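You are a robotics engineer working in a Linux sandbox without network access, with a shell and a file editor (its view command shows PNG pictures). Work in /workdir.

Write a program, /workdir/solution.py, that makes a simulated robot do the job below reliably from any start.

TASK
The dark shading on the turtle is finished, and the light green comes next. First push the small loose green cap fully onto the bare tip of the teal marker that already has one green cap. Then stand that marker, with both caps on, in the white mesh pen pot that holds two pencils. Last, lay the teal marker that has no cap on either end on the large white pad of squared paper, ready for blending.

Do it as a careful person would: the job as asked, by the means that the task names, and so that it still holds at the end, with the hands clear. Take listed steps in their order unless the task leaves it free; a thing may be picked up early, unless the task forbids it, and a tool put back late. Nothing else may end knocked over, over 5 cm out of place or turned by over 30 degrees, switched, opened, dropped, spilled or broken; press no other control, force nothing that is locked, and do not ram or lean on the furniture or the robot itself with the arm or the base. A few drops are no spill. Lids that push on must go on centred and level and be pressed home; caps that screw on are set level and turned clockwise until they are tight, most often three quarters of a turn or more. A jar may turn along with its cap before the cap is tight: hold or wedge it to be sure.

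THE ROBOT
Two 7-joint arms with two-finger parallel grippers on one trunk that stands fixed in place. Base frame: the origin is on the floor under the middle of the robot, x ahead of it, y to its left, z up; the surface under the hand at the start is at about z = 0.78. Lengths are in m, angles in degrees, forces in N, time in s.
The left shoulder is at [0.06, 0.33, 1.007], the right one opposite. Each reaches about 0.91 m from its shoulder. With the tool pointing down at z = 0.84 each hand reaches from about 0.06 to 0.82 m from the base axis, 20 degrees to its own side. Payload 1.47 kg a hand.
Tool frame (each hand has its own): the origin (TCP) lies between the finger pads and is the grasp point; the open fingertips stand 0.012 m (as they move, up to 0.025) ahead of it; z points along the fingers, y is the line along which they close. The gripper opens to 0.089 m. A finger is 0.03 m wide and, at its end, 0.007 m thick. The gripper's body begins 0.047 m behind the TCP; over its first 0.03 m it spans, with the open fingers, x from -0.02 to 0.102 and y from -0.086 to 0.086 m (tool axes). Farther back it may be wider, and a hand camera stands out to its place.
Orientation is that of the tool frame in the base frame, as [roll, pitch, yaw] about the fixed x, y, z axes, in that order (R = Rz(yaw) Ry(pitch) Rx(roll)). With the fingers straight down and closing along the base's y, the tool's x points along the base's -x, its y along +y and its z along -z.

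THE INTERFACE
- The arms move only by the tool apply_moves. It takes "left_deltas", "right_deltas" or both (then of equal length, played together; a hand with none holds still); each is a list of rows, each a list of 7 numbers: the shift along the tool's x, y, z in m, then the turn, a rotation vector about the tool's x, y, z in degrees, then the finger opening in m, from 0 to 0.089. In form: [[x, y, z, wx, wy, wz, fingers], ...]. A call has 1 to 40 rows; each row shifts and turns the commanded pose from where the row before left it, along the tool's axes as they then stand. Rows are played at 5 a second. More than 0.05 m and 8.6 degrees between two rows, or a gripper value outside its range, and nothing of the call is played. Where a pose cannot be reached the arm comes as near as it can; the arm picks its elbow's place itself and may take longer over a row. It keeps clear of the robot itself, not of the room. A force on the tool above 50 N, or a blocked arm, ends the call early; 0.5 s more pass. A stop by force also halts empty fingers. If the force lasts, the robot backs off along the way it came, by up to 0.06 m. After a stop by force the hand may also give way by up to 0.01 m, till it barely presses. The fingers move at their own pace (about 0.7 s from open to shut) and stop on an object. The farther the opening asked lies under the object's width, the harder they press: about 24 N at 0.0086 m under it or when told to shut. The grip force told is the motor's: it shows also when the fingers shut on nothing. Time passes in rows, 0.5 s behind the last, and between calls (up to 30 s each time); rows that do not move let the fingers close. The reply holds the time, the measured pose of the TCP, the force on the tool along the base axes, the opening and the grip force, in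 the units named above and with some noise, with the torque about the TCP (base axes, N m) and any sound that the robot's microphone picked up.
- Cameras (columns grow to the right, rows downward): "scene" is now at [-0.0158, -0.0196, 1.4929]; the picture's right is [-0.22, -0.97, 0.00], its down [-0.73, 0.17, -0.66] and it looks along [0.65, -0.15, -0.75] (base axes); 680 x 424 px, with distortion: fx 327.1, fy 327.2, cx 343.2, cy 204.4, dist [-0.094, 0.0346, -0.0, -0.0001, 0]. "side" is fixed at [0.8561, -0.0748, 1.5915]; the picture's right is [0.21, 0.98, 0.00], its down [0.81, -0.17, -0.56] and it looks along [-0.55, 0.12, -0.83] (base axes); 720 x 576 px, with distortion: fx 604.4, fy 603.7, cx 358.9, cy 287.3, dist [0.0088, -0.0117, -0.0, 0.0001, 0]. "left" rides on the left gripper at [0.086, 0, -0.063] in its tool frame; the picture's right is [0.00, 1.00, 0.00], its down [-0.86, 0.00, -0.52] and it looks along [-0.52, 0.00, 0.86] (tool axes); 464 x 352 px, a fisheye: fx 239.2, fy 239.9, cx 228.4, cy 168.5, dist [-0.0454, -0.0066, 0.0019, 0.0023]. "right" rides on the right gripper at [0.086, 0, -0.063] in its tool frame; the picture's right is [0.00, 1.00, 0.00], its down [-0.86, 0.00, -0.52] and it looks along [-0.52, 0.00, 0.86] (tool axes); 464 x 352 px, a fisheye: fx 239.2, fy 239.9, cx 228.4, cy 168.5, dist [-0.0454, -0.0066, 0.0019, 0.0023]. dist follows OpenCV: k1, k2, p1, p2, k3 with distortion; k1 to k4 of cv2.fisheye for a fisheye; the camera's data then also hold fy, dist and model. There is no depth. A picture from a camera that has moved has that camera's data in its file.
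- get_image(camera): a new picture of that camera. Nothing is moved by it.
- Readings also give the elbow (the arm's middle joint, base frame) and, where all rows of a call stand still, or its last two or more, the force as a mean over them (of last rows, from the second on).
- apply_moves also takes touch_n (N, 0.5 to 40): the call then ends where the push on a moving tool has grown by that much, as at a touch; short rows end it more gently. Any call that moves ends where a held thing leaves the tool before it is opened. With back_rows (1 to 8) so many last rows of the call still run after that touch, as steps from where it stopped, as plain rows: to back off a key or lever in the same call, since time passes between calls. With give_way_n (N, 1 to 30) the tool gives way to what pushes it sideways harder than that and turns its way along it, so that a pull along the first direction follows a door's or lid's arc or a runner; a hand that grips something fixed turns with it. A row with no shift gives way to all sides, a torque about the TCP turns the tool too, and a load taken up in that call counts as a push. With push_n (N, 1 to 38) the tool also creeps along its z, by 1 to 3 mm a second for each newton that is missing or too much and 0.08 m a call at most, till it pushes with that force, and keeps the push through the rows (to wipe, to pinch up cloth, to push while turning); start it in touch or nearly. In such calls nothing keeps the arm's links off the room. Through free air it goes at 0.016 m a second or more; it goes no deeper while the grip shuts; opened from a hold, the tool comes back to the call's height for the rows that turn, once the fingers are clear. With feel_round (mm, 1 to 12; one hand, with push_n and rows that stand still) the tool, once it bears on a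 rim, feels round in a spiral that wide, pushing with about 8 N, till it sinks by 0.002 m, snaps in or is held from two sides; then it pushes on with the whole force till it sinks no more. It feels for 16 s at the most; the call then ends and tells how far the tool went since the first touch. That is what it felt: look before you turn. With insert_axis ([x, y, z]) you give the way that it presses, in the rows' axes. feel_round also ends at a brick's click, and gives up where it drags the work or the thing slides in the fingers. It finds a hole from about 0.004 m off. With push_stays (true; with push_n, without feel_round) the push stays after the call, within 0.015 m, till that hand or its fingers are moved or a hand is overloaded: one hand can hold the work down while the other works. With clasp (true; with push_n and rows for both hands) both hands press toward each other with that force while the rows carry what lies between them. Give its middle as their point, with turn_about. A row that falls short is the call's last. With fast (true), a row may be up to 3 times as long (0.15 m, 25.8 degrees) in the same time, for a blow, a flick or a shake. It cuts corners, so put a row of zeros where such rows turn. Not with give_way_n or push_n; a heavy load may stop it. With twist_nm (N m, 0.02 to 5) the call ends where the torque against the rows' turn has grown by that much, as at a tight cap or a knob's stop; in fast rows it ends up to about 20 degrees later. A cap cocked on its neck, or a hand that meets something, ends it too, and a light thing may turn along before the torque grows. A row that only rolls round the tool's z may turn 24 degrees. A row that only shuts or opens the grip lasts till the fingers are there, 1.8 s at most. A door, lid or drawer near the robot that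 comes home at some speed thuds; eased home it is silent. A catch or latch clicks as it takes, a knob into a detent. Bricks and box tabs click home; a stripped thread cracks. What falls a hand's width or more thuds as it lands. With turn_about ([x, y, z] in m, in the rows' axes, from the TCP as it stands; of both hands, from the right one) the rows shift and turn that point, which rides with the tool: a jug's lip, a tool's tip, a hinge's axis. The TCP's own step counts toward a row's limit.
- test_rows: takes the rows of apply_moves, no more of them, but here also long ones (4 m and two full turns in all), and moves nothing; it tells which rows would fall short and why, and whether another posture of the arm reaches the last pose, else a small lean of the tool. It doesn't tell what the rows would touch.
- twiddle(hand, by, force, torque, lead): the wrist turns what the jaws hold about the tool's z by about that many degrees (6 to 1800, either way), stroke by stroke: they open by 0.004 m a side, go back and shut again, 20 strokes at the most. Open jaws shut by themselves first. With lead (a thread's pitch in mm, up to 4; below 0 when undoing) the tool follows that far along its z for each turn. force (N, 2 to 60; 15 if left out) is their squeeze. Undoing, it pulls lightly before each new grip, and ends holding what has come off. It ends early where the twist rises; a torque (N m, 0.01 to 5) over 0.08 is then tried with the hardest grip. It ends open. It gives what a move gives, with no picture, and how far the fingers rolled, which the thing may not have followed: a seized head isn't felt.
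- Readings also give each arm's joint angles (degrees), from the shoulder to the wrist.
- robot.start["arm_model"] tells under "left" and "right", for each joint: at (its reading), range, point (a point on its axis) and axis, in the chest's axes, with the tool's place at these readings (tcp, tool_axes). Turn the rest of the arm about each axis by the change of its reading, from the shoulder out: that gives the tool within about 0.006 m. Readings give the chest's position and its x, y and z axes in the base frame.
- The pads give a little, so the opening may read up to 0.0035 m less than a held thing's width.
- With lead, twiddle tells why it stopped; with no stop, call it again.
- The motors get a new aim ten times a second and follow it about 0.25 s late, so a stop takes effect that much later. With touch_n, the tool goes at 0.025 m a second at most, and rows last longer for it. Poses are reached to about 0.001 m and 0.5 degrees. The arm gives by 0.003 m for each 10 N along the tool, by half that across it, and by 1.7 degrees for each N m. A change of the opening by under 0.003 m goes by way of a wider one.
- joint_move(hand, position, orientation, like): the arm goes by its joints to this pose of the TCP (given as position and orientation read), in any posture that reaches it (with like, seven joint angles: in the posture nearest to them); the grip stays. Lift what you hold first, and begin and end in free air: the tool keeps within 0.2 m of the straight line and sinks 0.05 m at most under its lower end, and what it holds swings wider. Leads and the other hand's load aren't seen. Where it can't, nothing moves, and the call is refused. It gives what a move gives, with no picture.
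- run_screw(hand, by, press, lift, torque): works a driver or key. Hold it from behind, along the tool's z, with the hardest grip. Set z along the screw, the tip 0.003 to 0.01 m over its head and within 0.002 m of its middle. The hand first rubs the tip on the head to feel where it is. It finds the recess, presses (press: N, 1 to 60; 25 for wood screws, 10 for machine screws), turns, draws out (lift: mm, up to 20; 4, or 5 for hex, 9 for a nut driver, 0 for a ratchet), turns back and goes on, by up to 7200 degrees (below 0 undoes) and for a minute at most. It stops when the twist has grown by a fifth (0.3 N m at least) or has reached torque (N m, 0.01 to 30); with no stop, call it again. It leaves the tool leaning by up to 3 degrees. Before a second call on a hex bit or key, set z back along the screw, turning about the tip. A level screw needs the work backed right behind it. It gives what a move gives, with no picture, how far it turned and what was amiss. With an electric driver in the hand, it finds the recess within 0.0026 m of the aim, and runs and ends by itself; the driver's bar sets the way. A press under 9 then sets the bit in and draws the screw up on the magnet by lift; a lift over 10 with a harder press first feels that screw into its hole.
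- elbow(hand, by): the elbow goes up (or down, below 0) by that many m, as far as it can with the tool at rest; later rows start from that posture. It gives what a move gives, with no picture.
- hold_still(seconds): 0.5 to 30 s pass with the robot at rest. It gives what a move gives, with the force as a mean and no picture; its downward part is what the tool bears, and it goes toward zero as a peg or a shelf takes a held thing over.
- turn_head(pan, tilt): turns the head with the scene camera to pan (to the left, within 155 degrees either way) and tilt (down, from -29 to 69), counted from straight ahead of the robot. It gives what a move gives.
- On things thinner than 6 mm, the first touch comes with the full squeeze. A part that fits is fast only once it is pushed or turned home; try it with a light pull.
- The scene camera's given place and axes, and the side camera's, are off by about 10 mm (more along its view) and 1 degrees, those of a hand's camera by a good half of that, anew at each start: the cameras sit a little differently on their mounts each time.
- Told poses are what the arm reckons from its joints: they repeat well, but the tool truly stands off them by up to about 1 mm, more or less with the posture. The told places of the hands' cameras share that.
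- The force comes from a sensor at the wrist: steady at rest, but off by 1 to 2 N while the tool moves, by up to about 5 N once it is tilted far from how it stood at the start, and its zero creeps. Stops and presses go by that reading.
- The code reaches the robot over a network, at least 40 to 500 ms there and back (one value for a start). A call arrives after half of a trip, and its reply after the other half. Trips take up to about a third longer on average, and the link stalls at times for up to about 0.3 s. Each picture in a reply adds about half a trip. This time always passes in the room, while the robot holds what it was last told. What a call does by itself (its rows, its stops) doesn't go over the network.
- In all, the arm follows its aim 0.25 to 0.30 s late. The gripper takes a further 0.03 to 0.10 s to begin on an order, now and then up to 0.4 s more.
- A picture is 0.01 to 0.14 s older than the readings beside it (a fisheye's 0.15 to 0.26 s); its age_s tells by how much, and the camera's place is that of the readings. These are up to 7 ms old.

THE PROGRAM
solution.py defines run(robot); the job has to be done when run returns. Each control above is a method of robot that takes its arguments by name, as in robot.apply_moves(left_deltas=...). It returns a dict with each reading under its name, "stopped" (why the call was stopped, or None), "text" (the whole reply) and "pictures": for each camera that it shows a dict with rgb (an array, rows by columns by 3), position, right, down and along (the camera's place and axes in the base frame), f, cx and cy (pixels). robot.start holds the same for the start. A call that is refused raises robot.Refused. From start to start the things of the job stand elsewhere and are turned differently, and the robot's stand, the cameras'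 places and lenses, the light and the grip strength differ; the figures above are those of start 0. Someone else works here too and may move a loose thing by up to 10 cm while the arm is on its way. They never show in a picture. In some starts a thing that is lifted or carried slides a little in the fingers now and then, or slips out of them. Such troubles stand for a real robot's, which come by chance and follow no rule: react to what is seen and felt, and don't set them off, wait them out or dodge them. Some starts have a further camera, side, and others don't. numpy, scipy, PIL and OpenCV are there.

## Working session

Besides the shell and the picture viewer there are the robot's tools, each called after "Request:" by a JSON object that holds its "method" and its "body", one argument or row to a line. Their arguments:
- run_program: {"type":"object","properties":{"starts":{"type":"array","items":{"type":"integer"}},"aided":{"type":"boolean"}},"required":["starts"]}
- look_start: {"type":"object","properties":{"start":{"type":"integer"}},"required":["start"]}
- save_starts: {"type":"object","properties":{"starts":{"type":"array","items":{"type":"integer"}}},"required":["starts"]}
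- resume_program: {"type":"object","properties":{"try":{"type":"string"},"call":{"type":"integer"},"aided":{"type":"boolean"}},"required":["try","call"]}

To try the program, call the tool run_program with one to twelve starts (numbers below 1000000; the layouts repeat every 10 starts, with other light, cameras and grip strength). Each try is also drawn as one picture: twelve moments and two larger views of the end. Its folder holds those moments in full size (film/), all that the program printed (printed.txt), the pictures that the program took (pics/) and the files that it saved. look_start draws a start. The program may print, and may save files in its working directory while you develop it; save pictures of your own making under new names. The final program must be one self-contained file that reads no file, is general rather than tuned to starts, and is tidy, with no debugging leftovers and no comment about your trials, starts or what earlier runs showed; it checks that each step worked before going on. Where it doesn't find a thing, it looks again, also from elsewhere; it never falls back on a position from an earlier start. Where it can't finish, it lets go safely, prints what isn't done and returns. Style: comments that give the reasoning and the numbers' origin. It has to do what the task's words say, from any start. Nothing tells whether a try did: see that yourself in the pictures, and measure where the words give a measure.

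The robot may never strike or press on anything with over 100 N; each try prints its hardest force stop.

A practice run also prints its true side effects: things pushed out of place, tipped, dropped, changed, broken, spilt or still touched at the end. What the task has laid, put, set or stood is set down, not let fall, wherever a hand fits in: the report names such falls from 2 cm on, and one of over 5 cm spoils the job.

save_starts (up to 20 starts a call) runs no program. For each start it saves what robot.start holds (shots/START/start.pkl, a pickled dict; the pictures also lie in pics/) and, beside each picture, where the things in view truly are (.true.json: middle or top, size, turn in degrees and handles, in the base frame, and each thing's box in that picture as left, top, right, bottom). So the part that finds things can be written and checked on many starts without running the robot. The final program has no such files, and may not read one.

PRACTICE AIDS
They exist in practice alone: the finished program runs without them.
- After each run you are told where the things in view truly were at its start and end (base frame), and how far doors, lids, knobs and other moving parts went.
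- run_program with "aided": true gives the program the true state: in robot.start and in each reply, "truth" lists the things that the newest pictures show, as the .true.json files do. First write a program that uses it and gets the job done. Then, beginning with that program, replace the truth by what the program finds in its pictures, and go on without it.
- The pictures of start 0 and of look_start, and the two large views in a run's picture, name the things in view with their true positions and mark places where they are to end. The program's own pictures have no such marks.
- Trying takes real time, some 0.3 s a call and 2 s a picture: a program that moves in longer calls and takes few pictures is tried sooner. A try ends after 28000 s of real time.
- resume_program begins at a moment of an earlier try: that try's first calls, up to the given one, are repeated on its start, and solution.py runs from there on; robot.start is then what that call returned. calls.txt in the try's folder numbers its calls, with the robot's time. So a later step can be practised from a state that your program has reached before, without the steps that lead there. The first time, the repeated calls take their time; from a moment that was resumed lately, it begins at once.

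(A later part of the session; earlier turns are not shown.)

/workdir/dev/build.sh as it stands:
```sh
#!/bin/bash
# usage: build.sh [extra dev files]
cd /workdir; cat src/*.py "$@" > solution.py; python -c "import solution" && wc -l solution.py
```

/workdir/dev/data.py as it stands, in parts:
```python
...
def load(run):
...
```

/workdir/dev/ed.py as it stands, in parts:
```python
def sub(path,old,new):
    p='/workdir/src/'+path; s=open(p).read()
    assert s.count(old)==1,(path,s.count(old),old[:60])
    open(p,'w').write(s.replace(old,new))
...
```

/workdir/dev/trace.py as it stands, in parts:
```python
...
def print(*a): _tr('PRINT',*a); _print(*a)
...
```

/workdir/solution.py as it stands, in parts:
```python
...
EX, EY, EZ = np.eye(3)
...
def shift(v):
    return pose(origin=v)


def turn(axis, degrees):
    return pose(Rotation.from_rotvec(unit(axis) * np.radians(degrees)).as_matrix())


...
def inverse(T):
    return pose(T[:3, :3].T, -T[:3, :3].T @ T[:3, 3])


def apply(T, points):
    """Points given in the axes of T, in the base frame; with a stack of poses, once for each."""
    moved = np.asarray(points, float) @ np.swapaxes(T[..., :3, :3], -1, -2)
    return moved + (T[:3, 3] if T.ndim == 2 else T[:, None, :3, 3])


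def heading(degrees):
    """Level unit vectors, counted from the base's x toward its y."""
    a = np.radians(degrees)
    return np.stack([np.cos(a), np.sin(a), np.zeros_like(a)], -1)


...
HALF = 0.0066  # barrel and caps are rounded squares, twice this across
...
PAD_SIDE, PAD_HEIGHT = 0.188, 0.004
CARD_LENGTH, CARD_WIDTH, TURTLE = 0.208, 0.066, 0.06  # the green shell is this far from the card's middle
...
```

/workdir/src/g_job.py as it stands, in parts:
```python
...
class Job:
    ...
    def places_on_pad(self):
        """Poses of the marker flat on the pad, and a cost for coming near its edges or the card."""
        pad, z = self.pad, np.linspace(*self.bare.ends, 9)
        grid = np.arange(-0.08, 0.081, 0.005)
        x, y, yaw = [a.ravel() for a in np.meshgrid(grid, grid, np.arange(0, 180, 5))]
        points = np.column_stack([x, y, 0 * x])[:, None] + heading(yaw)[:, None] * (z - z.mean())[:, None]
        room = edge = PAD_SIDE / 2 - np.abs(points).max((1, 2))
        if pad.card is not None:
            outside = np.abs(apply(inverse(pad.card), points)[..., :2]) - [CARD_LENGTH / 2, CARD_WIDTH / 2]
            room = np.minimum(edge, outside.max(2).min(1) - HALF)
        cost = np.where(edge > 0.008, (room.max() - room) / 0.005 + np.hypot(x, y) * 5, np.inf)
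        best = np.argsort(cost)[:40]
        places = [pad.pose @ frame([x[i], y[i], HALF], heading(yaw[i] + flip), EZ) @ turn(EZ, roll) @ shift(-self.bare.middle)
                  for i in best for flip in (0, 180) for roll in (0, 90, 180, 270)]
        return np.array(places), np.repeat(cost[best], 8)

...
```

```bash
cd /workdir && sed -n 1,373p src/g_job.py
```

```text
# ---------------------------------------------------------------- the job

STAND_OFF = 0.07  # from this far before a grasp the hand's camera has the thing in the middle of its picture
APART = 0.06  # between the marker's shoulder and the cap's mouth when they first meet: 0.03 m from the tip


class Job:
    def __init__(self, robot):
        self.marker = Pen("the marker with the green cap", FINE_CAP + BARREL + BRUSH_END)
        self.bare = Pen("the marker without caps", FINE_END + BARREL + BRUSH_END)
        self.cap, self.pot, self.pad = Cap("the loose cap"), Pot("the pen pot"), Pad("the pad")
        self.rig = Rig(robot, [self.marker, self.bare, self.cap, self.pot, self.pad])
        self.finder = Finder(self.rig)

    # ------------------------------------------------------------ picking up

    def grasps(self, pen):
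        """Tool poses that take hold of a pen or cap where it is, and how awkward each hold is."""
        origin, axis, side = pen.pose[:3, 3], pen.pose[:3, 2], pen.pose[:3, 1]
        options = []  # (where the fingertips end, the line they close along, lean toward the camera's side, cost)
        if abs(axis[2]) > 0.7:
            # It stands. The fingers take the upper half, so the cameras see the half with the mouth;
            # if the mouth is up, only fingers that come from the side leave it free.
            top = apply(pen.pose, [0, 0, max(pen.ends, key=lambda z: z * axis[2])])
            leans = (0, 15, 30, 45, 60) if axis[2] > 0 else (60,)
            options = [(top - EZ * 0.019, apply(turn(EZ, spin), side), lean, lean / 60) for spin in (0, 90, 180, 270) for lean in leans]
        else:
            across = unit(np.cross(axis, EZ))  # puts the camera on the side that the axis points to
            if pen is self.cap:  # leaning toward the mouth leaves room for the other hand
                spots = [(0.024, way, lean, (35 + way * lean) / 20 + (way > 0) + 4 * (way * lean > 0))
                         for way in (1, -1) for lean in (35, 20, 5, -10, -20)]
            elif pen is self.bare:
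                spots = [(-BARREL_LENGTH / 2 + by, way, lean, abs(lean) / 30 + abs(by) * 50)
                         for by in (0, 0.025, -0.025) for way in (1, -1) for lean in (0, 15, 30, -10)]
            elif self.snapped():  # by an end, leaning so that the gripper stays above the pot's rim
                spots = [(z, way, lean, (45 - lean) / 20) for z, way in ((0.014, -1), (-0.014 - BARREL_LENGTH, 1)) for lean in (45, 30, 15)]
            else:  # near the tip, yet far enough that the fingers don't hide it
                spots = [(-0.034 - by, way, lean, abs(lean) / 30 + (way < 0) * 4 + by * 70)
                         for by in (0, 0.03) for way in (1, -1) for lean in (0, 15, 30, -10)]
            for z, way, lean, cost in spots:
                # The lower corner of a finger ends 2 mm above what the thing lies on.
                tips = origin + axis * z + EZ * (0.002 - HALF + 0.013 * abs(np.sin(np.radians(lean))))
                options.append((tips, across * way, lean, cost))
        poses = [frame(tips, -EZ, y) @ turn(EY, lean) @ shift(-EZ * FINGERTIP) for tips, y, lean, _ in options]
        return np.array(poses), np.array([option[3] for option in options], float)

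    def best_grasp(self, hand, pen, then=()):
        """The best grasp for this hand and its cost; then are poses of which the thing is to reach one."""
        rig = self.rig
        poses, cost = self.grasps(pen)
        before, others = poses @ shift(-EZ * STAND_OFF), rig.obstacles(pen)
        room = np.minimum(gaps(move_balls(poses, gripper_balls(GAPE)), others), gaps(move_balls(before, gripper_balls(OPEN)), others))
        cost += hand.strain(poses) + rig.effort(hand, before) + crowding(room)
        if len(then):
            cost += [min(10, hand.strain(then @ inverse(pen.pose) @ T).min()) for T in poses]
        return poses[cost.argmin()], cost.min()

    def pick_up(self, hand, pen, then=()):
        rig, finder = self.rig, self.finder
        seen = False
        for _ in range(6):
            finder.need(pen)
            grasp, cost = self.best_grasp(hand, pen, then)
            if np.isinf(cost):
                pen.lose()
                raise Mishap(f"the {hand.name} hand can't take {pen.name} where it is")
            above = grasp @ shift(-EZ * STAND_OFF)
            far, angle = difference(hand.pose, above)
            if seen and far < 0.02:
                break
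            hand.opening = OPEN
            rig.go(hand, above)
            seen = finder.find_again(pen, hand)
        else:
            raise Mishap(f"{pen.name} doesn't stay in view")
        hand.opening = GAPE
        if angle > 25:
            rig.go(hand, above)
        rig.move({hand: [above, grasp @ shift(-EZ * 0.035)]})
        if rig.feel(hand, [grasp], 3):
            rig.move({hand: [shift(EZ * 0.001) @ hand.pose]})
        # The fingers shut only if they are down and the thing is still between them.
        if difference(hand.pose, grasp)[0] < 0.005 and finder.still_there(pen, hand):
            rig.set_fingers(hand, 0)
            if abs(hand.width - 2 * HALF) < 0.003:
                hand.load, hand.hold, pen.views = pen, centred(inverse(hand.pose) @ pen.pose), []
                lifted = shift(EZ * 0.004) @ hand.pose
                rig.move({hand: [lifted, lifted @ shift(-EZ * 0.04)]}, step=0.015)
                return
            rig.set_fingers(hand, GAPE)
        pen.lose()
        rig.move({hand: [above]})
        raise Mishap(f"the fingers missed {pen.name}")

    def fetch(self, hand, pen, then=()):
        """Gets a thing into this hand."""
        if hand.load is pen:
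            return
        other = self.rig.other(hand)
        if other.load is pen:
            self.put_down(other)
        self.put_down(hand)
        self.finder.need(pen)
        if np.isinf(self.best_grasp(hand, pen)[1]):
            # Either another pen lies too close for the fingers, or the other hand has to bring it within reach.
            near = [each for each in self.lying_pens() if each is not pen and gaps([pen.balls()], each.balls())[0] < 0.04]
            for mover, moved in [(hand, each) for each in near] + [(other, each) for each in [pen] + near]:
                if np.isfinite(self.best_grasp(mover, moved)[1]):
                    self.put_down(mover)
                    self.pick_up(mover, moved)
                    self.put_down(mover)
                    break
        self.pick_up(hand, pen, then)

    def lying_pens(self):
        """The markers and the cap, as far as they are known to be on the table."""
        return [pen for pen in self.rig.things if isinstance(pen, Pen) and pen.pose is not None
                and not self.rig.hand_with(pen) and apply(pen.pose, pen.middle)[2] < self.rig.table + 0.03]

    def take(self, pen, then):
        """The hand that holds a pen, after picking it up with the one that suits where it is to go."""
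        hand = self.rig.hand_with(pen)
        if not hand:
            self.finder.need(pen)
            hand = min(self.rig.hands, key=lambda hand: self.best_grasp(hand, pen, then)[1])
            self.fetch(hand, pen, then)
        return hand

    # ------------------------------------------------------------ setting down

    def best_place(self, hand, places, cost, height):
        """Of poses for the held thing, the tool pose for the one that suits the hand best, coming from
        this height above it; None if it reaches none."""
        rig, poses = self.rig, places @ inverse(hand.hold)
        fingers = move_balls(poses, gripper_balls(AJAR))
        cost = cost + hand.strain(poses) + rig.effort(hand, shift(EZ * height) @ poses) + crowding(gaps(fingers, rig.obstacles()))
        cost[lowest(fingers) < rig.table - 0.005] = np.inf
        return poses[cost.argmin()] if np.isfinite(cost.min()) else None

    def let_go(self, hand):
        """Opens just enough and draws the fingers straight back."""
        hand.load = None
        self.rig.set_fingers(hand, AJAR)
        self.rig.move({hand: [hand.pose @ shift(-EZ * STAND_OFF)]}, step=0.015)

    def set_down(self, hand, goal):
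        """Lowers the held thing until it bears on something, and lets go if that is about at goal."""
        start, name = hand.pose, hand.load.name
        # The force reading wavers while the arm moves, so only a second early stop counts.
        for _ in range(2):
            self.rig.feel(hand, [shift(-EZ * 0.008) @ goal], 2.5)
            if hand.pose[2, 3] - goal[2, 3] < 0.007:
                return self.let_go(hand)
        self.rig.move({hand: [start]}, step=0.01)
        raise Mishap(f"{name} met something on its way down")

    def put_down(self, hand):
        """Sets what the hand holds on a free spot of the table which both hands reach."""
        if not hand.load:
            return
        rig, pen, places = self.rig, hand.load, []
        self.finder.measure_holds([hand])
        for x, y, yaw in itertools.product(rig.middle - np.array([0.01, 0.06, 0.11]), np.arange(-0.14, 0.23, 0.06), np.arange(0, 360, 45)):
            # A marker that is held by an end has to slant, or the gripper would meet the table.
            for roll, slant in itertools.product((0, 90, 180, 270), (0, 0.22, -0.22)):
                middle = [x, y, rig.table + HALF + abs(slant) * np.ptp(pen.ends) / 2]
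                places.append(frame(middle, heading(yaw) + EZ * slant, EZ) @ turn(EZ, roll) @ shift(-pen.middle))
            if pen is self.cap:  # best on its mouth, since that is how it is best taken
                places.append(frame([x, y, rig.table], EZ, heading(yaw)))
        places = np.array(places)
        rise = np.abs(places[:, 2, 2])
        cost = 5 * np.linalg.norm(places[:, :2, 3] - [rig.middle, 0.04], axis=1) + np.where(rise > 0.9, -1, 30 * rise)
        cost += crowding(gaps(move_balls(places, pen.own_balls()), rig.obstacles()) - 0.05)
        goal = self.best_place(hand, places, cost, 0.03)
        if goal is None:
            raise Mishap(f"there is no place to put {pen.name} down")
        rig.go(hand, shift(EZ * 0.03) @ goal)
        self.set_down(hand, goal)
        pen.lose()  # it may have rolled or tipped as it was let go

    def deliver(self, pen, target, places, height):
        """Takes a marker to a height above one of the places() at a target, looks again from there at
        the target and at how the fingers hold the marker by now, and sets it down."""
        rig, finder = self.rig, self.finder
        finder.need(target)
        hand, seen, missed_at = self.take(pen, places()[0]), False, np.inf
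        for _ in range(6):
            finder.need(target)
            goal = self.best_place(hand, *places(), height)
            if goal is None:
                self.put_down(hand)
                target.lose()
                raise Mishap(f"the {hand.name} hand can't get {pen.name} to {target.name} as it holds it")
            above = shift(EZ * height) @ goal
            far, angle = difference(hand.pose, above)
            if seen and far < 0.012 and angle < 8:
                rig.move({hand: [above]})
                return self.set_down(hand, goal)
            rig.go(hand, above)
            finder.check_holds([hand])
            # A target that was missed from here, and then found unmoved, just doesn't show to this camera.
            seen = np.linalg.norm(target.pose[:3, 3] - missed_at) < 0.005 or finder.find_again(target, hand)
            if not seen:
                missed_at = target.last[:3, 3]
        raise Mishap(f"{target.name} doesn't stay in view")

    # ------------------------------------------------------------ step 1: the cap

    def survey(self):
        """Finds the things that this step works with or round."""
        things = self.pot, self.bare, self.cap, self.marker
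        for thing in things:
            self.finder.need(thing)
        if self.rig.middle is None:
            self.rig.middle = np.mean([apply(thing.pose, thing.middle)[0] for thing in things])

    def take_marker_and_cap(self):
        """The hand that holds the marker and the one that holds the cap, after fetching both."""
        rig, marker, cap = self.rig, self.marker, self.cap
        # The capper should be on the pot's side: its hold at the marker's very end is the one that can stand it there.
        holder = rig.hands[0 if marker.pose[1, 3] - cap.pose[1, 3] - 2 * self.pot.pose[1, 3] > 0 else 1]
        if rig.hand_with(marker) or rig.hand_with(cap):
            holder = rig.hand_with(marker) or rig.other(rig.hand_with(cap))
        capper = rig.other(holder)
        # Passing one thing over may take the other out of its hand.
        for hand, pen in ((holder, marker), (capper, cap), (holder, marker)):
            self.fetch(hand, pen)
        if capper.load is not cap:
            raise Mishap("the cap had to be put down to pass the marker over")
        return holder, capper

    def meeting(self, holder, capper):
        """Where the marker is best held out and how the cap is turned about it, or None."""
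        rig = self.rig
        places = np.array([frame([x, y, rig.table + z], heading(way) * np.cos(rise) + EZ * np.sin(rise), heading(way + 90)) @ turn(EZ, roll)
                           for x, y, z in itertools.product((rig.middle - 0.01, rig.middle + 0.05), (-0.08, 0.02, 0.10, 0.18), (0.11, 0.15))
                           for way in capper.side * np.array([60, 90, 120]) for rise in np.radians([0, 15, 30, 45])
                           for roll in (0, 40, -40, 180, 220, 140)])

        def cost(hand, poses):
            stack = move_balls(poses, hand.own_balls())
            room = np.minimum(gaps(stack, rig.obstacles()) - 0.02, lowest(stack) - rig.table - CLUTTER - 0.005)
            return rig.effort(hand, poses) + crowding(room) + 0.3 * np.arccos(np.clip(-poses[:, 2, 2], -1, 1)) ** 2

        first = cost(holder, places @ inverse(holder.hold)) + 3 * places[:, 2, 3]  # low, so that nothing can fall far
        best, fingers, options = np.argsort(first)[:400], gripper_balls(2 * HALF), []
        for roll in (turn(EZ, degrees) for degrees in (0, 90, 180, 270)):
            between = holder.hold @ roll @ inverse(capper.hold)
            barrel = move_balls(holder.hold, self.marker.own_balls()[:-4])
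            room = gaps(move_balls([between], fingers), np.vstack([fingers, barrel]))[0]
            # With the two pairs of fingers crosswise, each camera sees the error that the other can't.
            total = first[best] + crowding(room) + 2 * abs(between[1, 1])
            total += np.mean([cost(capper, places[best] @ shift(EZ * gap) @ roll @ inverse(capper.hold)) for gap in (0, APART)], 0)
            options += [(each, place, roll) for each, place in zip(total, places[best]) if np.isfinite(each)]
        for _, place, roll in sorted(options, key=lambda option: option[0])[:40]:
            poses = {holder: [place @ inverse(holder.hold)], capper: [place @ roll @ inverse(capper.hold)]}
            if all(gaps(a.arm_balls(poses[a]), b.balls(poses[b])[0]) > 0.02 for a, b in itertools.permutations(poses)):
                return place, roll
        return None

    def meet(self, holder, capper):
        """Holds the marker out, and the cap a little way before its tip."""
        rig, plan = self.rig, self.meeting(holder, capper)
        if plan is None:
            self.put_down(capper)
            self.put_down(holder)
            raise Mishap("tip and cap can't be brought together as they are held")
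        place, roll = plan
        capper.hold = capper.hold @ inverse(roll)  # a cap is the same from its four sides
        goals = {capper: place @ shift(EZ * APART) @ inverse(capper.hold), holder: place @ inverse(holder.hold)}
        if any(far > 0.02 or angle > 10 for far, angle in (difference(hand.pose, goal) for hand, goal in goals.items())):
            rig.go(capper, goals[capper], 0.02)
            rig.go(holder, place @ shift(-EZ * 0.03) @ inverse(holder.hold), 0.01)
            rig.go(capper, goals[capper], 0.01)
        if any(difference(hand.pose, goal)[0] > 0.04 for hand, goal in goals.items()):
            raise Mishap("the hands are in each other's way")
        rig.move({hand: [goal] for hand, goal in goals.items()}, step=0.015)

    def ahead(self, capper, gap):
        """The capper's pose that puts the cap's mouth on the marker's axis, this far before its shoulder."""
        return self.marker.pose @ shift(EZ * gap) @ inverse(capper.hold)

    def gap(self):
        return (inverse(self.marker.pose) @ self.cap.pose)[2, 3]

    def line_up(self, holder, capper):
        """Looks and corrects till the cap is just before the tip."""
        for _ in range(4):
            self.finder.check_holds([holder, capper])
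            goal = self.ahead(capper, TIP_LENGTH + 0.006)
            far, angle = difference(self.cap.pose, goal @ capper.hold)
            self.rig.move({capper: [goal]}, step=0.01)
            if far < 0.002 and angle < 3:
                break

    def snapped(self):
        """Whether the cap is home: it snaps as it takes, and pops if it comes off again."""
        return self.rig.heard.rfind("snap") > self.rig.heard.rfind("pop")

    def push_on(self, capper):
        """Slides the cap over the tip and presses it home, which takes about 11 N."""
        rig = self.rig
        rig.feel(capper, [self.ahead(capper, TIP_LENGTH), self.ahead(capper, -0.004)], 3)  # the arms give a little
        gap = self.gap()
        # A cap that is 1.5 mm or more off catches on the cone behind the tip; feeling round finds the way on.
        if gap < 0.02 and not self.snapped():
            rig.call("apply_moves", **{capper.name + "_deltas": [[0] * 7] * 2},
                     push_n=14, feel_round=3, insert_axis=(-capper.hold[:3, 2]).tolist())
        # That may end with the cap nearly home, but pressed with no more than 8 N.
        if self.gap() < 0.006 and not self.snapped():
            rig.feel(capper, [self.ahead(capper, -0.018)], 12)
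        if not self.snapped():
            rig.move({capper: [self.ahead(capper, TIP_LENGTH), self.ahead(capper, APART)]}, step=0.005)
            if abs(gap - TIP_LENGTH) < 0.004:  # the tip met the cap's closed end
                capper.hold = capper.hold @ shift(EZ * CAP_LENGTH) @ turn(EY, 180)
            raise Mishap("the cap didn't snap on")

    def cap_marker(self):
        rig = self.rig
        if not self.snapped():
            self.survey()
            holder, capper = self.take_marker_and_cap()
            self.meet(holder, capper)
            self.line_up(holder, capper)
            self.push_on(capper)
        # From now on they are one thing, which stays with the hand that has the cap.
        self.marker.parts = FINE_CAP + BARREL + CAP_PARTS
        rig.things = [thing for thing in rig.things if thing is not self.cap]
        holder, capper = rig.hand_with(self.marker), rig.hand_with(self.cap)
        if capper:
            capper.load = self.marker
            if holder:
                self.let_go(holder)
            self.finder.measure_holds([capper], rig.hands)

    # ------------------------------------------------------------ step 2: the pot

    def places_in_pot(self):
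        """Poses of the marker upright in the pot, in the room on either side of the pencils, and their costs."""
        pot, (low, high) = self.pot, self.marker.ends
        if not pot.pencils:
            pot.lose()
            raise Mishap("the pencils in the pot don't show")
        spots = (heading(np.arange(0, 360, 10))[:, None] * np.arange(0.012, 0.028, 0.002)[:, None]).reshape(-1, 3)
        room = POT_RADIUS - np.linalg.norm(spots, axis=1)
        for foot, top in pot.pencils:
            room = np.minimum(room, to_segment(spots, foot * [1, 1, 0], top * [1, 1, 0]) - PENCIL_RADIUS)
        along = unit((pot.pencils[0][1] - pot.pencils[0][0]) * [1, 1, 0])
        side = np.cross(EZ, along)
        places, cost = [], []
        for way in (1, -1):
            best = np.argmax(np.where(spots @ side * way > 0, room - 0.05 * np.abs(spots @ along), -1))
            for up, spin in itertools.product((1, -1), range(0, 360, 45)):
                foot = spots[best] + EZ * (POT_FLOOR + (-low if up > 0 else high))
                places.append(pot.pose @ frame(foot, EZ * up, apply(turn(EZ, spin), side)))
                cost.append((0.016 - room[best]) / 0.005 + 0.3 * (spin % 90 > 0))
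        return np.array(places), np.array(cost)

    def stand_marker(self):
        marker, pot = self.marker, self.pot
        self.finder.need(pot)
        # A marker that was last known near the pot may be in it already.
        if marker.pose is None and np.linalg.norm((marker.clue - pot.pose[:3, 3])[:2]) < 0.12 and self.finder.stands_in(marker, pot):
            return
        self.deliver(marker, pot, self.places_in_pot, POT_HEIGHT + 0.012)
        if not self.finder.stands_in(marker, pot):
            marker.lose()
            raise Mishap("the marker isn't seen standing in the pot")

    # ------------------------------------------------------------ step 3: the pad
```

```bash
cd /workdir && ls shots | head -30 && ls shots/0 shots/0/pics && python -c "
import json
d=json.load(open('shots/0/pics/000_scene.true.json'))
print(type(d))
for t in (d if isinstance(d,list) else d.get('things', d)): print(t)
" | cut -c1-330
```

```text
0
1
10
11
12
13
14
15
16
17
18
19
2
3
4
5
6
7
8
9
shots/0:
pics
start.pkl

shots/0/pics:
000_left.json
000_left.png
000_left.true.json
000_right.json
000_right.png
000_right.true.json
000_scene.json
000_scene.png
000_scene.true.json
000_side.json
000_side.png
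000_side.true.json
<class 'dict'>
{'name': 'dark green marker', 'centre': [0.622, 0.178, 0.786], 'size': [0.013, 0.013, 0.118], 'yaw': -126.0, 'tilt': 90, 'foot_top_z': [0.78, 0.793], 'box': [205, 204, 232, 235]}
{'name': 'pen pot', 'top': [0.315, -0.197, 0.784], 'size': [0.055, 0.055], 'yaw': -129.0}
{'name': 'light green marker', 'centre': [0.36, 0.115, 0.786], 'size': [0.013, 0.013, 0.118], 'yaw': 0.0, 'tilt': 90, 'foot_top_z': [0.78, 0.793], 'box': [221, 291, 272, 306]}
{'name': 'grid paper pad', 'centre': [0.543, -0.082, 0.782], 'size': [0.188, 0.189, 0.004], 'yaw': 90.0, 'tilt': 0, 'foot_top_z': [0.78, 0.784], 'box': [279, 195, 359, 261]}
{'name': 'pencil', 'centre': [0.308, -0.213, 0.857], 'size': [0.172, 0.008, 0.008], 'yaw': -129.0, 'tilt': 56, 'foot_top_z': [0.783, 0.93], 'box': [370, 267, 423, 285]}
{'name': 'pencil', 'centre': [0.3, -0.207, 0.857], 'size': [0.172, 0.008, 0.008], 'yaw': -129.0, 'tilt': 56, 'foot_top_z': [0.784, 0.93], 'box': [369, 270, 421, 288]}
{'name': 'pen pot', 'centre': [0.315, -0.197, 0.829], 'size': [0.08, 0.08, 0.098], 'yaw': -129.0, 'tilt': 0, 'foot_top_z': [0.78, 0.878], 'box': [365, 253, 406, 307]}
{'name': 'dark green fine tip cap', 'centre': [0.559, 0.222, 0.787], 'size': [0.014, 0.013, 0.035], 'yaw': 54.0, 'tilt': 90, 'foot_top_z': [0.78, 0.794], 'box': [196, 232, 209, 246]}
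{'name': 'dark green brush tip cap', 'centre': [0.42, -0.08, 0.797], 'size': [0.014, 0.013, 0.035], 'yaw': -90.0, 'tilt': 0, 'foot_top_z': [0.78, 0.815], 'box': [322, 254, 328, 266]}
{'name': 'white card panel', 'centre': [0.548, -0.295, 0.78], 'corners': [[0.616, -0.34, 0.78], [0.613, -0.245, 0.78], [0.48, -0.25, 0.78], [0.483, -0.345, 0.78]], 'top_z': 0.78, 'own_corners': [[0.48, -0.25, 0.78], [0.483, -0.345, 0.78], [0.616, -0.34, 0.78], [0.613, -0.245, 0.78]], 'lies_open': 1.0, 'box': [367, 192, 415, 233]
{'name': 'turtle card strip', 'centre': [0.549, -0.115, 0.784], 'corners': [[0.638, -0.178, 0.784], [0.512, -0.012, 0.784], [0.459, -0.051, 0.784], [0.585, -0.218, 0.784]], 'top_z': 0.784, 'own_corners': [[0.638, -0.178, 0.784], [0.512, -0.012, 0.784], [0.459, -0.051, 0.784], [0.585, -0.218, 0.784]], 'lies_open': 1.0, 'box': [29
{'name': 'thanks stamp', 'centre': [0.645, 0.335, 0.789], 'size': [0.06, 0.035, 0.019], 'yaw': -82.0, 'tilt': 0, 'foot_top_z': [0.78, 0.799], 'box': [151, 211, 175, 229]}
{'name': 'green card strip', 'centre': [0.54, -0.41, 0.78], 'corners': [[0.597, -0.385, 0.78], [0.488, -0.375, 0.78], [0.483, -0.435, 0.78], [0.592, -0.445, 0.78]], 'top_z': 0.78, 'own_corners': [[0.488, -0.375, 0.78], [0.483, -0.435, 0.78], [0.592, -0.445, 0.78], [0.597, -0.385, 0.78]], 'lies_open': 1.0, 'box': [415, 193, 444, 
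{'name': 'stamp scrubber', 'centre': [0.525, 0.44, 0.786], 'size': [0.13, 0.09, 0.012], 'yaw': -88.0, 'tilt': 0, 'foot_top_z': [0.78, 0.792], 'box': [85, 244, 145, 286]}
{'name': 'flower stamp', 'centre': [0.65, 0.425, 0.789], 'size': [0.045, 0.045, 0.019], 'yaw': -100.0, 'tilt': 0, 'foot_top_z': [0.78, 0.799], 'box': [118, 216, 141, 232]}
{'name': 'turtle stamp', 'centre': [0.744, 0.071, 0.789], 'size': [0.072, 0.062, 0.019], 'yaw': -40.0, 'tilt': 0, 'foot_top_z': [0.78, 0.799], 'box': [241, 170, 271, 194]}
```

```bash
cd /workdir && dev/build.sh >/dev/null && cat > /tmp/padw.py <<'EOF'
import json, sys, numpy as np
sys.path.insert(0,'/workdir')
from solution import *
for s in range(10):
    d=json.load(open(f'/workdir/shots/{s}/pics/000_scene.true.json'))
    th=d['things'] if 'things' in d else list(d.values())[0]
    pad=[t for t in th if t['name']=='grid paper pad'][0]
    card=[t for t in th if t['name']=='turtle card strip'][0]
    P=shift(pad['centre'])@turn(EZ,pad['yaw'])
    c=np.array(card['corners']); e=[c[1]-c[0],c[2]-c[1]]; ax=max(e,key=np.linalg.norm)
    C=shift(card['centre'])@turn(EZ,np.degrees(np.arctan2(ax[1],ax[0])))
    K=inverse(P)@C
    z=np.linspace(-0.115,0.029,9)
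    grid = np.arange(-0.08, 0.081, 0.005)
    x, y, yaw = [a.ravel() for a in np.meshgrid(grid, grid, np.arange(0, 180, 5))]
    points = np.column_stack([x, y, 0 * x])[:, None] + heading(yaw)[:, None] * (z - z.mean())[:, None]
    edge = PAD_SIDE / 2 - np.abs(points).max((1, 2))
    outside = np.abs(apply(inverse(K), points)[..., :2]) - [CARD_LENGTH / 2, CARD_WIDTH / 2]
    cg=outside.max(2).min(1) - HALF
    room=np.minimum(edge,cg)
    for w in (5,50,100):
        cost = np.where(edge > 0.008, (room.max() - room) / 0.005 + np.hypot(x, y) * w, np.inf)
        b=np.argsort(cost)[:40]
        i=b[0]
        print(s,w,'best r=%.0f edge=%.0f card=%.0f'%(np.hypot(x,y)[i]*1e3,edge[i]*1e3,cg[i]*1e3),'| of 40: r max %.0f edge min %.0f card min %.0f cost span %.2f'%(np.hypot(x,y)[b].max()*1e3,edge[b].min()*1e3,cg[b].min()*1e3,cost[b].max()-cost[i]), 'yaws',sorted(set(yaw[b].tolist())))
EOF
python /tmp/padw.py
```

```text
0 5 best r=40 edge=15 card=13 | of 40: r max 67 edge min 8 card min 8 cost span 1.02 yaws [15, 20, 25, 30, 35, 40, 45]
0 50 best r=40 edge=15 card=13 | of 40: r max 52 edge min 8 card min 4 cost span 1.34 yaws [25, 30, 35, 40, 45]
0 100 best r=40 edge=15 card=13 | of 40: r max 49 edge min 8 card min 1 cost span 1.29 yaws [30, 35, 40, 45]
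1 5 best r=43 edge=13 card=15 | of 40: r max 67 edge min 8 card min 7 cost span 1.06 yaws [15, 20, 25, 30, 35, 40, 45]
1 50 best r=40 edge=13 card=12 | of 40: r max 49 edge min 8 card min 4 cost span 1.29 yaws [30, 35, 40, 45]
1 100 best r=40 edge=13 card=12 | of 40: r max 49 edge min 8 card min 0 cost span 1.21 yaws [30, 35, 40, 45]
2 5 best r=43 edge=13 card=15 | of 40: r max 67 edge min 8 card min 7 cost span 1.08 yaws [15, 20, 25, 30, 35, 40, 45]
2 50 best r=40 edge=13 card=12 | of 40: r max 49 edge min 8 card min 4 cost span 1.28 yaws [30, 35, 40, 45]
2 100 best r=40 edge=13 card=12 | of 40: r max 49 edge min 8 card min 0 cost span 1.20 yaws [30, 35, 40, 45]
3 5 best r=40 edge=15 card=13 | of 40: r max 67 edge min 8 card min 8 cost span 1.06 yaws [15, 20, 25, 30, 35, 40, 45]
3 50 best r=40 edge=15 card=13 | of 40: r max 52 edge min 8 card min 4 cost span 1.39 yaws [25, 30, 35, 40, 45]
3 100 best r=40 edge=15 card=13 | of 40: r max 49 edge min 8 card min 1 cost span 1.31 yaws [30, 35, 40, 45]
4 5 best r=40 edge=15 card=13 | of 40: r max 67 edge min 8 card min 8 cost span 1.02 yaws [15, 20, 25, 30, 35, 40, 45]
4 50 best r=40 edge=15 card=13 | of 40: r max 52 edge min 8 card min 4 cost span 1.38 yaws [25, 30, 35, 40, 45]
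4 100 best r=40 edge=15 card=13 | of 40: r max 49 edge min 8 card min 1 cost span 1.31 yaws [30, 35, 40, 45]
5 5 best r=40 edge=15 card=13 | of 40: r max 67 edge min 8 card min 8 cost span 1.11 yaws [15, 20, 25, 30, 35, 40, 45]
5 50 best r=40 edge=15 card=13 | of 40: r max 52 edge min 8 card min 4 cost span 1.49 yaws [25, 30, 35, 40, 45]
5 100 best r=40 edge=15 card=13 | of 40: r max 49 edge min 8 card min 1 cost span 1.46 yaws [30, 35, 40, 45]
6 5 best r=40 edge=15 card=13 | of 40: r max 67 edge min 8 card min 8 cost span 1.08 yaws [15, 20, 25, 30, 35, 40, 45]
6 50 best r=40 edge=15 card=13 | of 40: r max 52 edge min 8 card min 4 cost span 1.47 yaws [25, 30, 35, 40, 45]
6 100 best r=40 edge=15 card=13 | of 40: r max 49 edge min 8 card min 1 cost span 1.42 yaws [30, 35, 40, 45]
7 5 best r=43 edge=13 card=15 | of 40: r max 67 edge min 8 card min 7 cost span 1.06 yaws [15, 20, 25, 30, 35, 40, 45]
7 50 best r=40 edge=15 card=13 | of 40: r max 52 edge min 8 card min 5 cost span 1.36 yaws [25, 30, 35, 40, 45]
7 100 best r=40 edge=15 card=13 | of 40: r max 49 edge min 8 card min 1 cost span 1.31 yaws [30, 35, 40, 45]
8 5 best r=40 edge=15 card=14 | of 40: r max 67 edge min 8 card min 8 cost span 1.19 yaws [15, 20, 25, 30, 35, 40, 45]
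8 50 best r=40 edge=15 card=14 | of 40: r max 52 edge min 8 card min 5 cost span 1.54 yaws [25, 30, 35, 40, 45]
8 100 best r=40 edge=15 card=14 | of 40: r max 49 edge min 8 card min -0 cost span 1.46 yaws [30, 35, 40, 45]
9 5 best r=40 edge=15 card=13 | of 40: r max 67 edge min 8 card min 8 cost span 1.07 yaws [15, 20, 25, 30, 35, 40, 45]
9 50 best r=40 edge=15 card=13 | of 40: r max 52 edge min 8 card min 4 cost span 1.39 yaws [25, 30, 35, 40, 45]
9 100 best r=40 edge=15 card=13 | of 40: r max 49 edge min 8 card min 1 cost span 1.31 yaws [30, 35, 40, 45]
```

```bash
cd /workdir/dev && python - <<'EOF'
from ed import sub
sub('g_job.py' if False else '../src/g_job.py' , '''(room.max() - room) / 0.005 + np.hypot(x, y) * 5, np.inf)''', '''(room.max() - room) / 0.005 + np.hypot(x, y) / 0.02, np.inf)''') if False else None
EOF
cat ed.py; cd /workdir; sed -i 's|np.hypot(x, y) \* 5, np.inf)|np.hypot(x, y) / 0.02, np.inf)|; s|"""Poses of the marker flat on the pad, and a cost for coming near its edges or the card."""|"""Poses of the marker flat on the pad, and their costs: it had best lie near the middle, yet clear of the edges and of the card."""|' src/g_job.py && sed -n 374,389p src/g_job.py && dev/build.sh dev/trace.py && cp solution.py dev/sol_020.py
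```

```text
def sub(path,old,new):
    p='/workdir/src/'+path; s=open(p).read()
    assert s.count(old)==1,(path,s.count(old),old[:60])
    open(p,'w').write(s.replace(old,new))
def between(path,a,b,new):
    p='/workdir/src/'+path; s=open(p).read()
    i=s.index(a); j=s.index(b,i) if b else len(s)
    open(p,'w').write(s[:i]+new+s[j:])
    def places_on_pad(self):
        """Poses of the marker flat on the pad, and their costs: it had best lie near the middle, yet clear of the edges and of the card."""
        pad, z = self.pad, np.linspace(*self.bare.ends, 9)
        grid = np.arange(-0.08, 0.081, 0.005)
        x, y, yaw = [a.ravel() for a in np.meshgrid(grid, grid, np.arange(0, 180, 5))]
        points = np.column_stack([x, y, 0 * x])[:, None] + heading(yaw)[:, None] * (z - z.mean())[:, None]
        room = edge = PAD_SIDE / 2 - np.abs(points).max((1, 2))
        if pad.card is not None:
            outside = np.abs(apply(inverse(pad.card), points)[..., :2]) - [CARD_LENGTH / 2, CARD_WIDTH / 2]
            room = np.minimum(edge, outside.max(2).min(1) - HALF)
        cost = np.where(edge > 0.008, (room.max() - room) / 0.005 + np.hypot(x, y) / 0.02, np.inf)
        best = np.argsort(cost)[:40]
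        places = [pad.pose @ frame([x[i], y[i], HALF], heading(yaw[i] + flip), EZ) @ turn(EZ, roll) @ shift(-self.bare.middle)
                  for i in best for flip in (0, 180) for roll in (0, 90, 180, 270)]
        return np.array(places), np.repeat(cost[best], 8)

1808 solution.py
```

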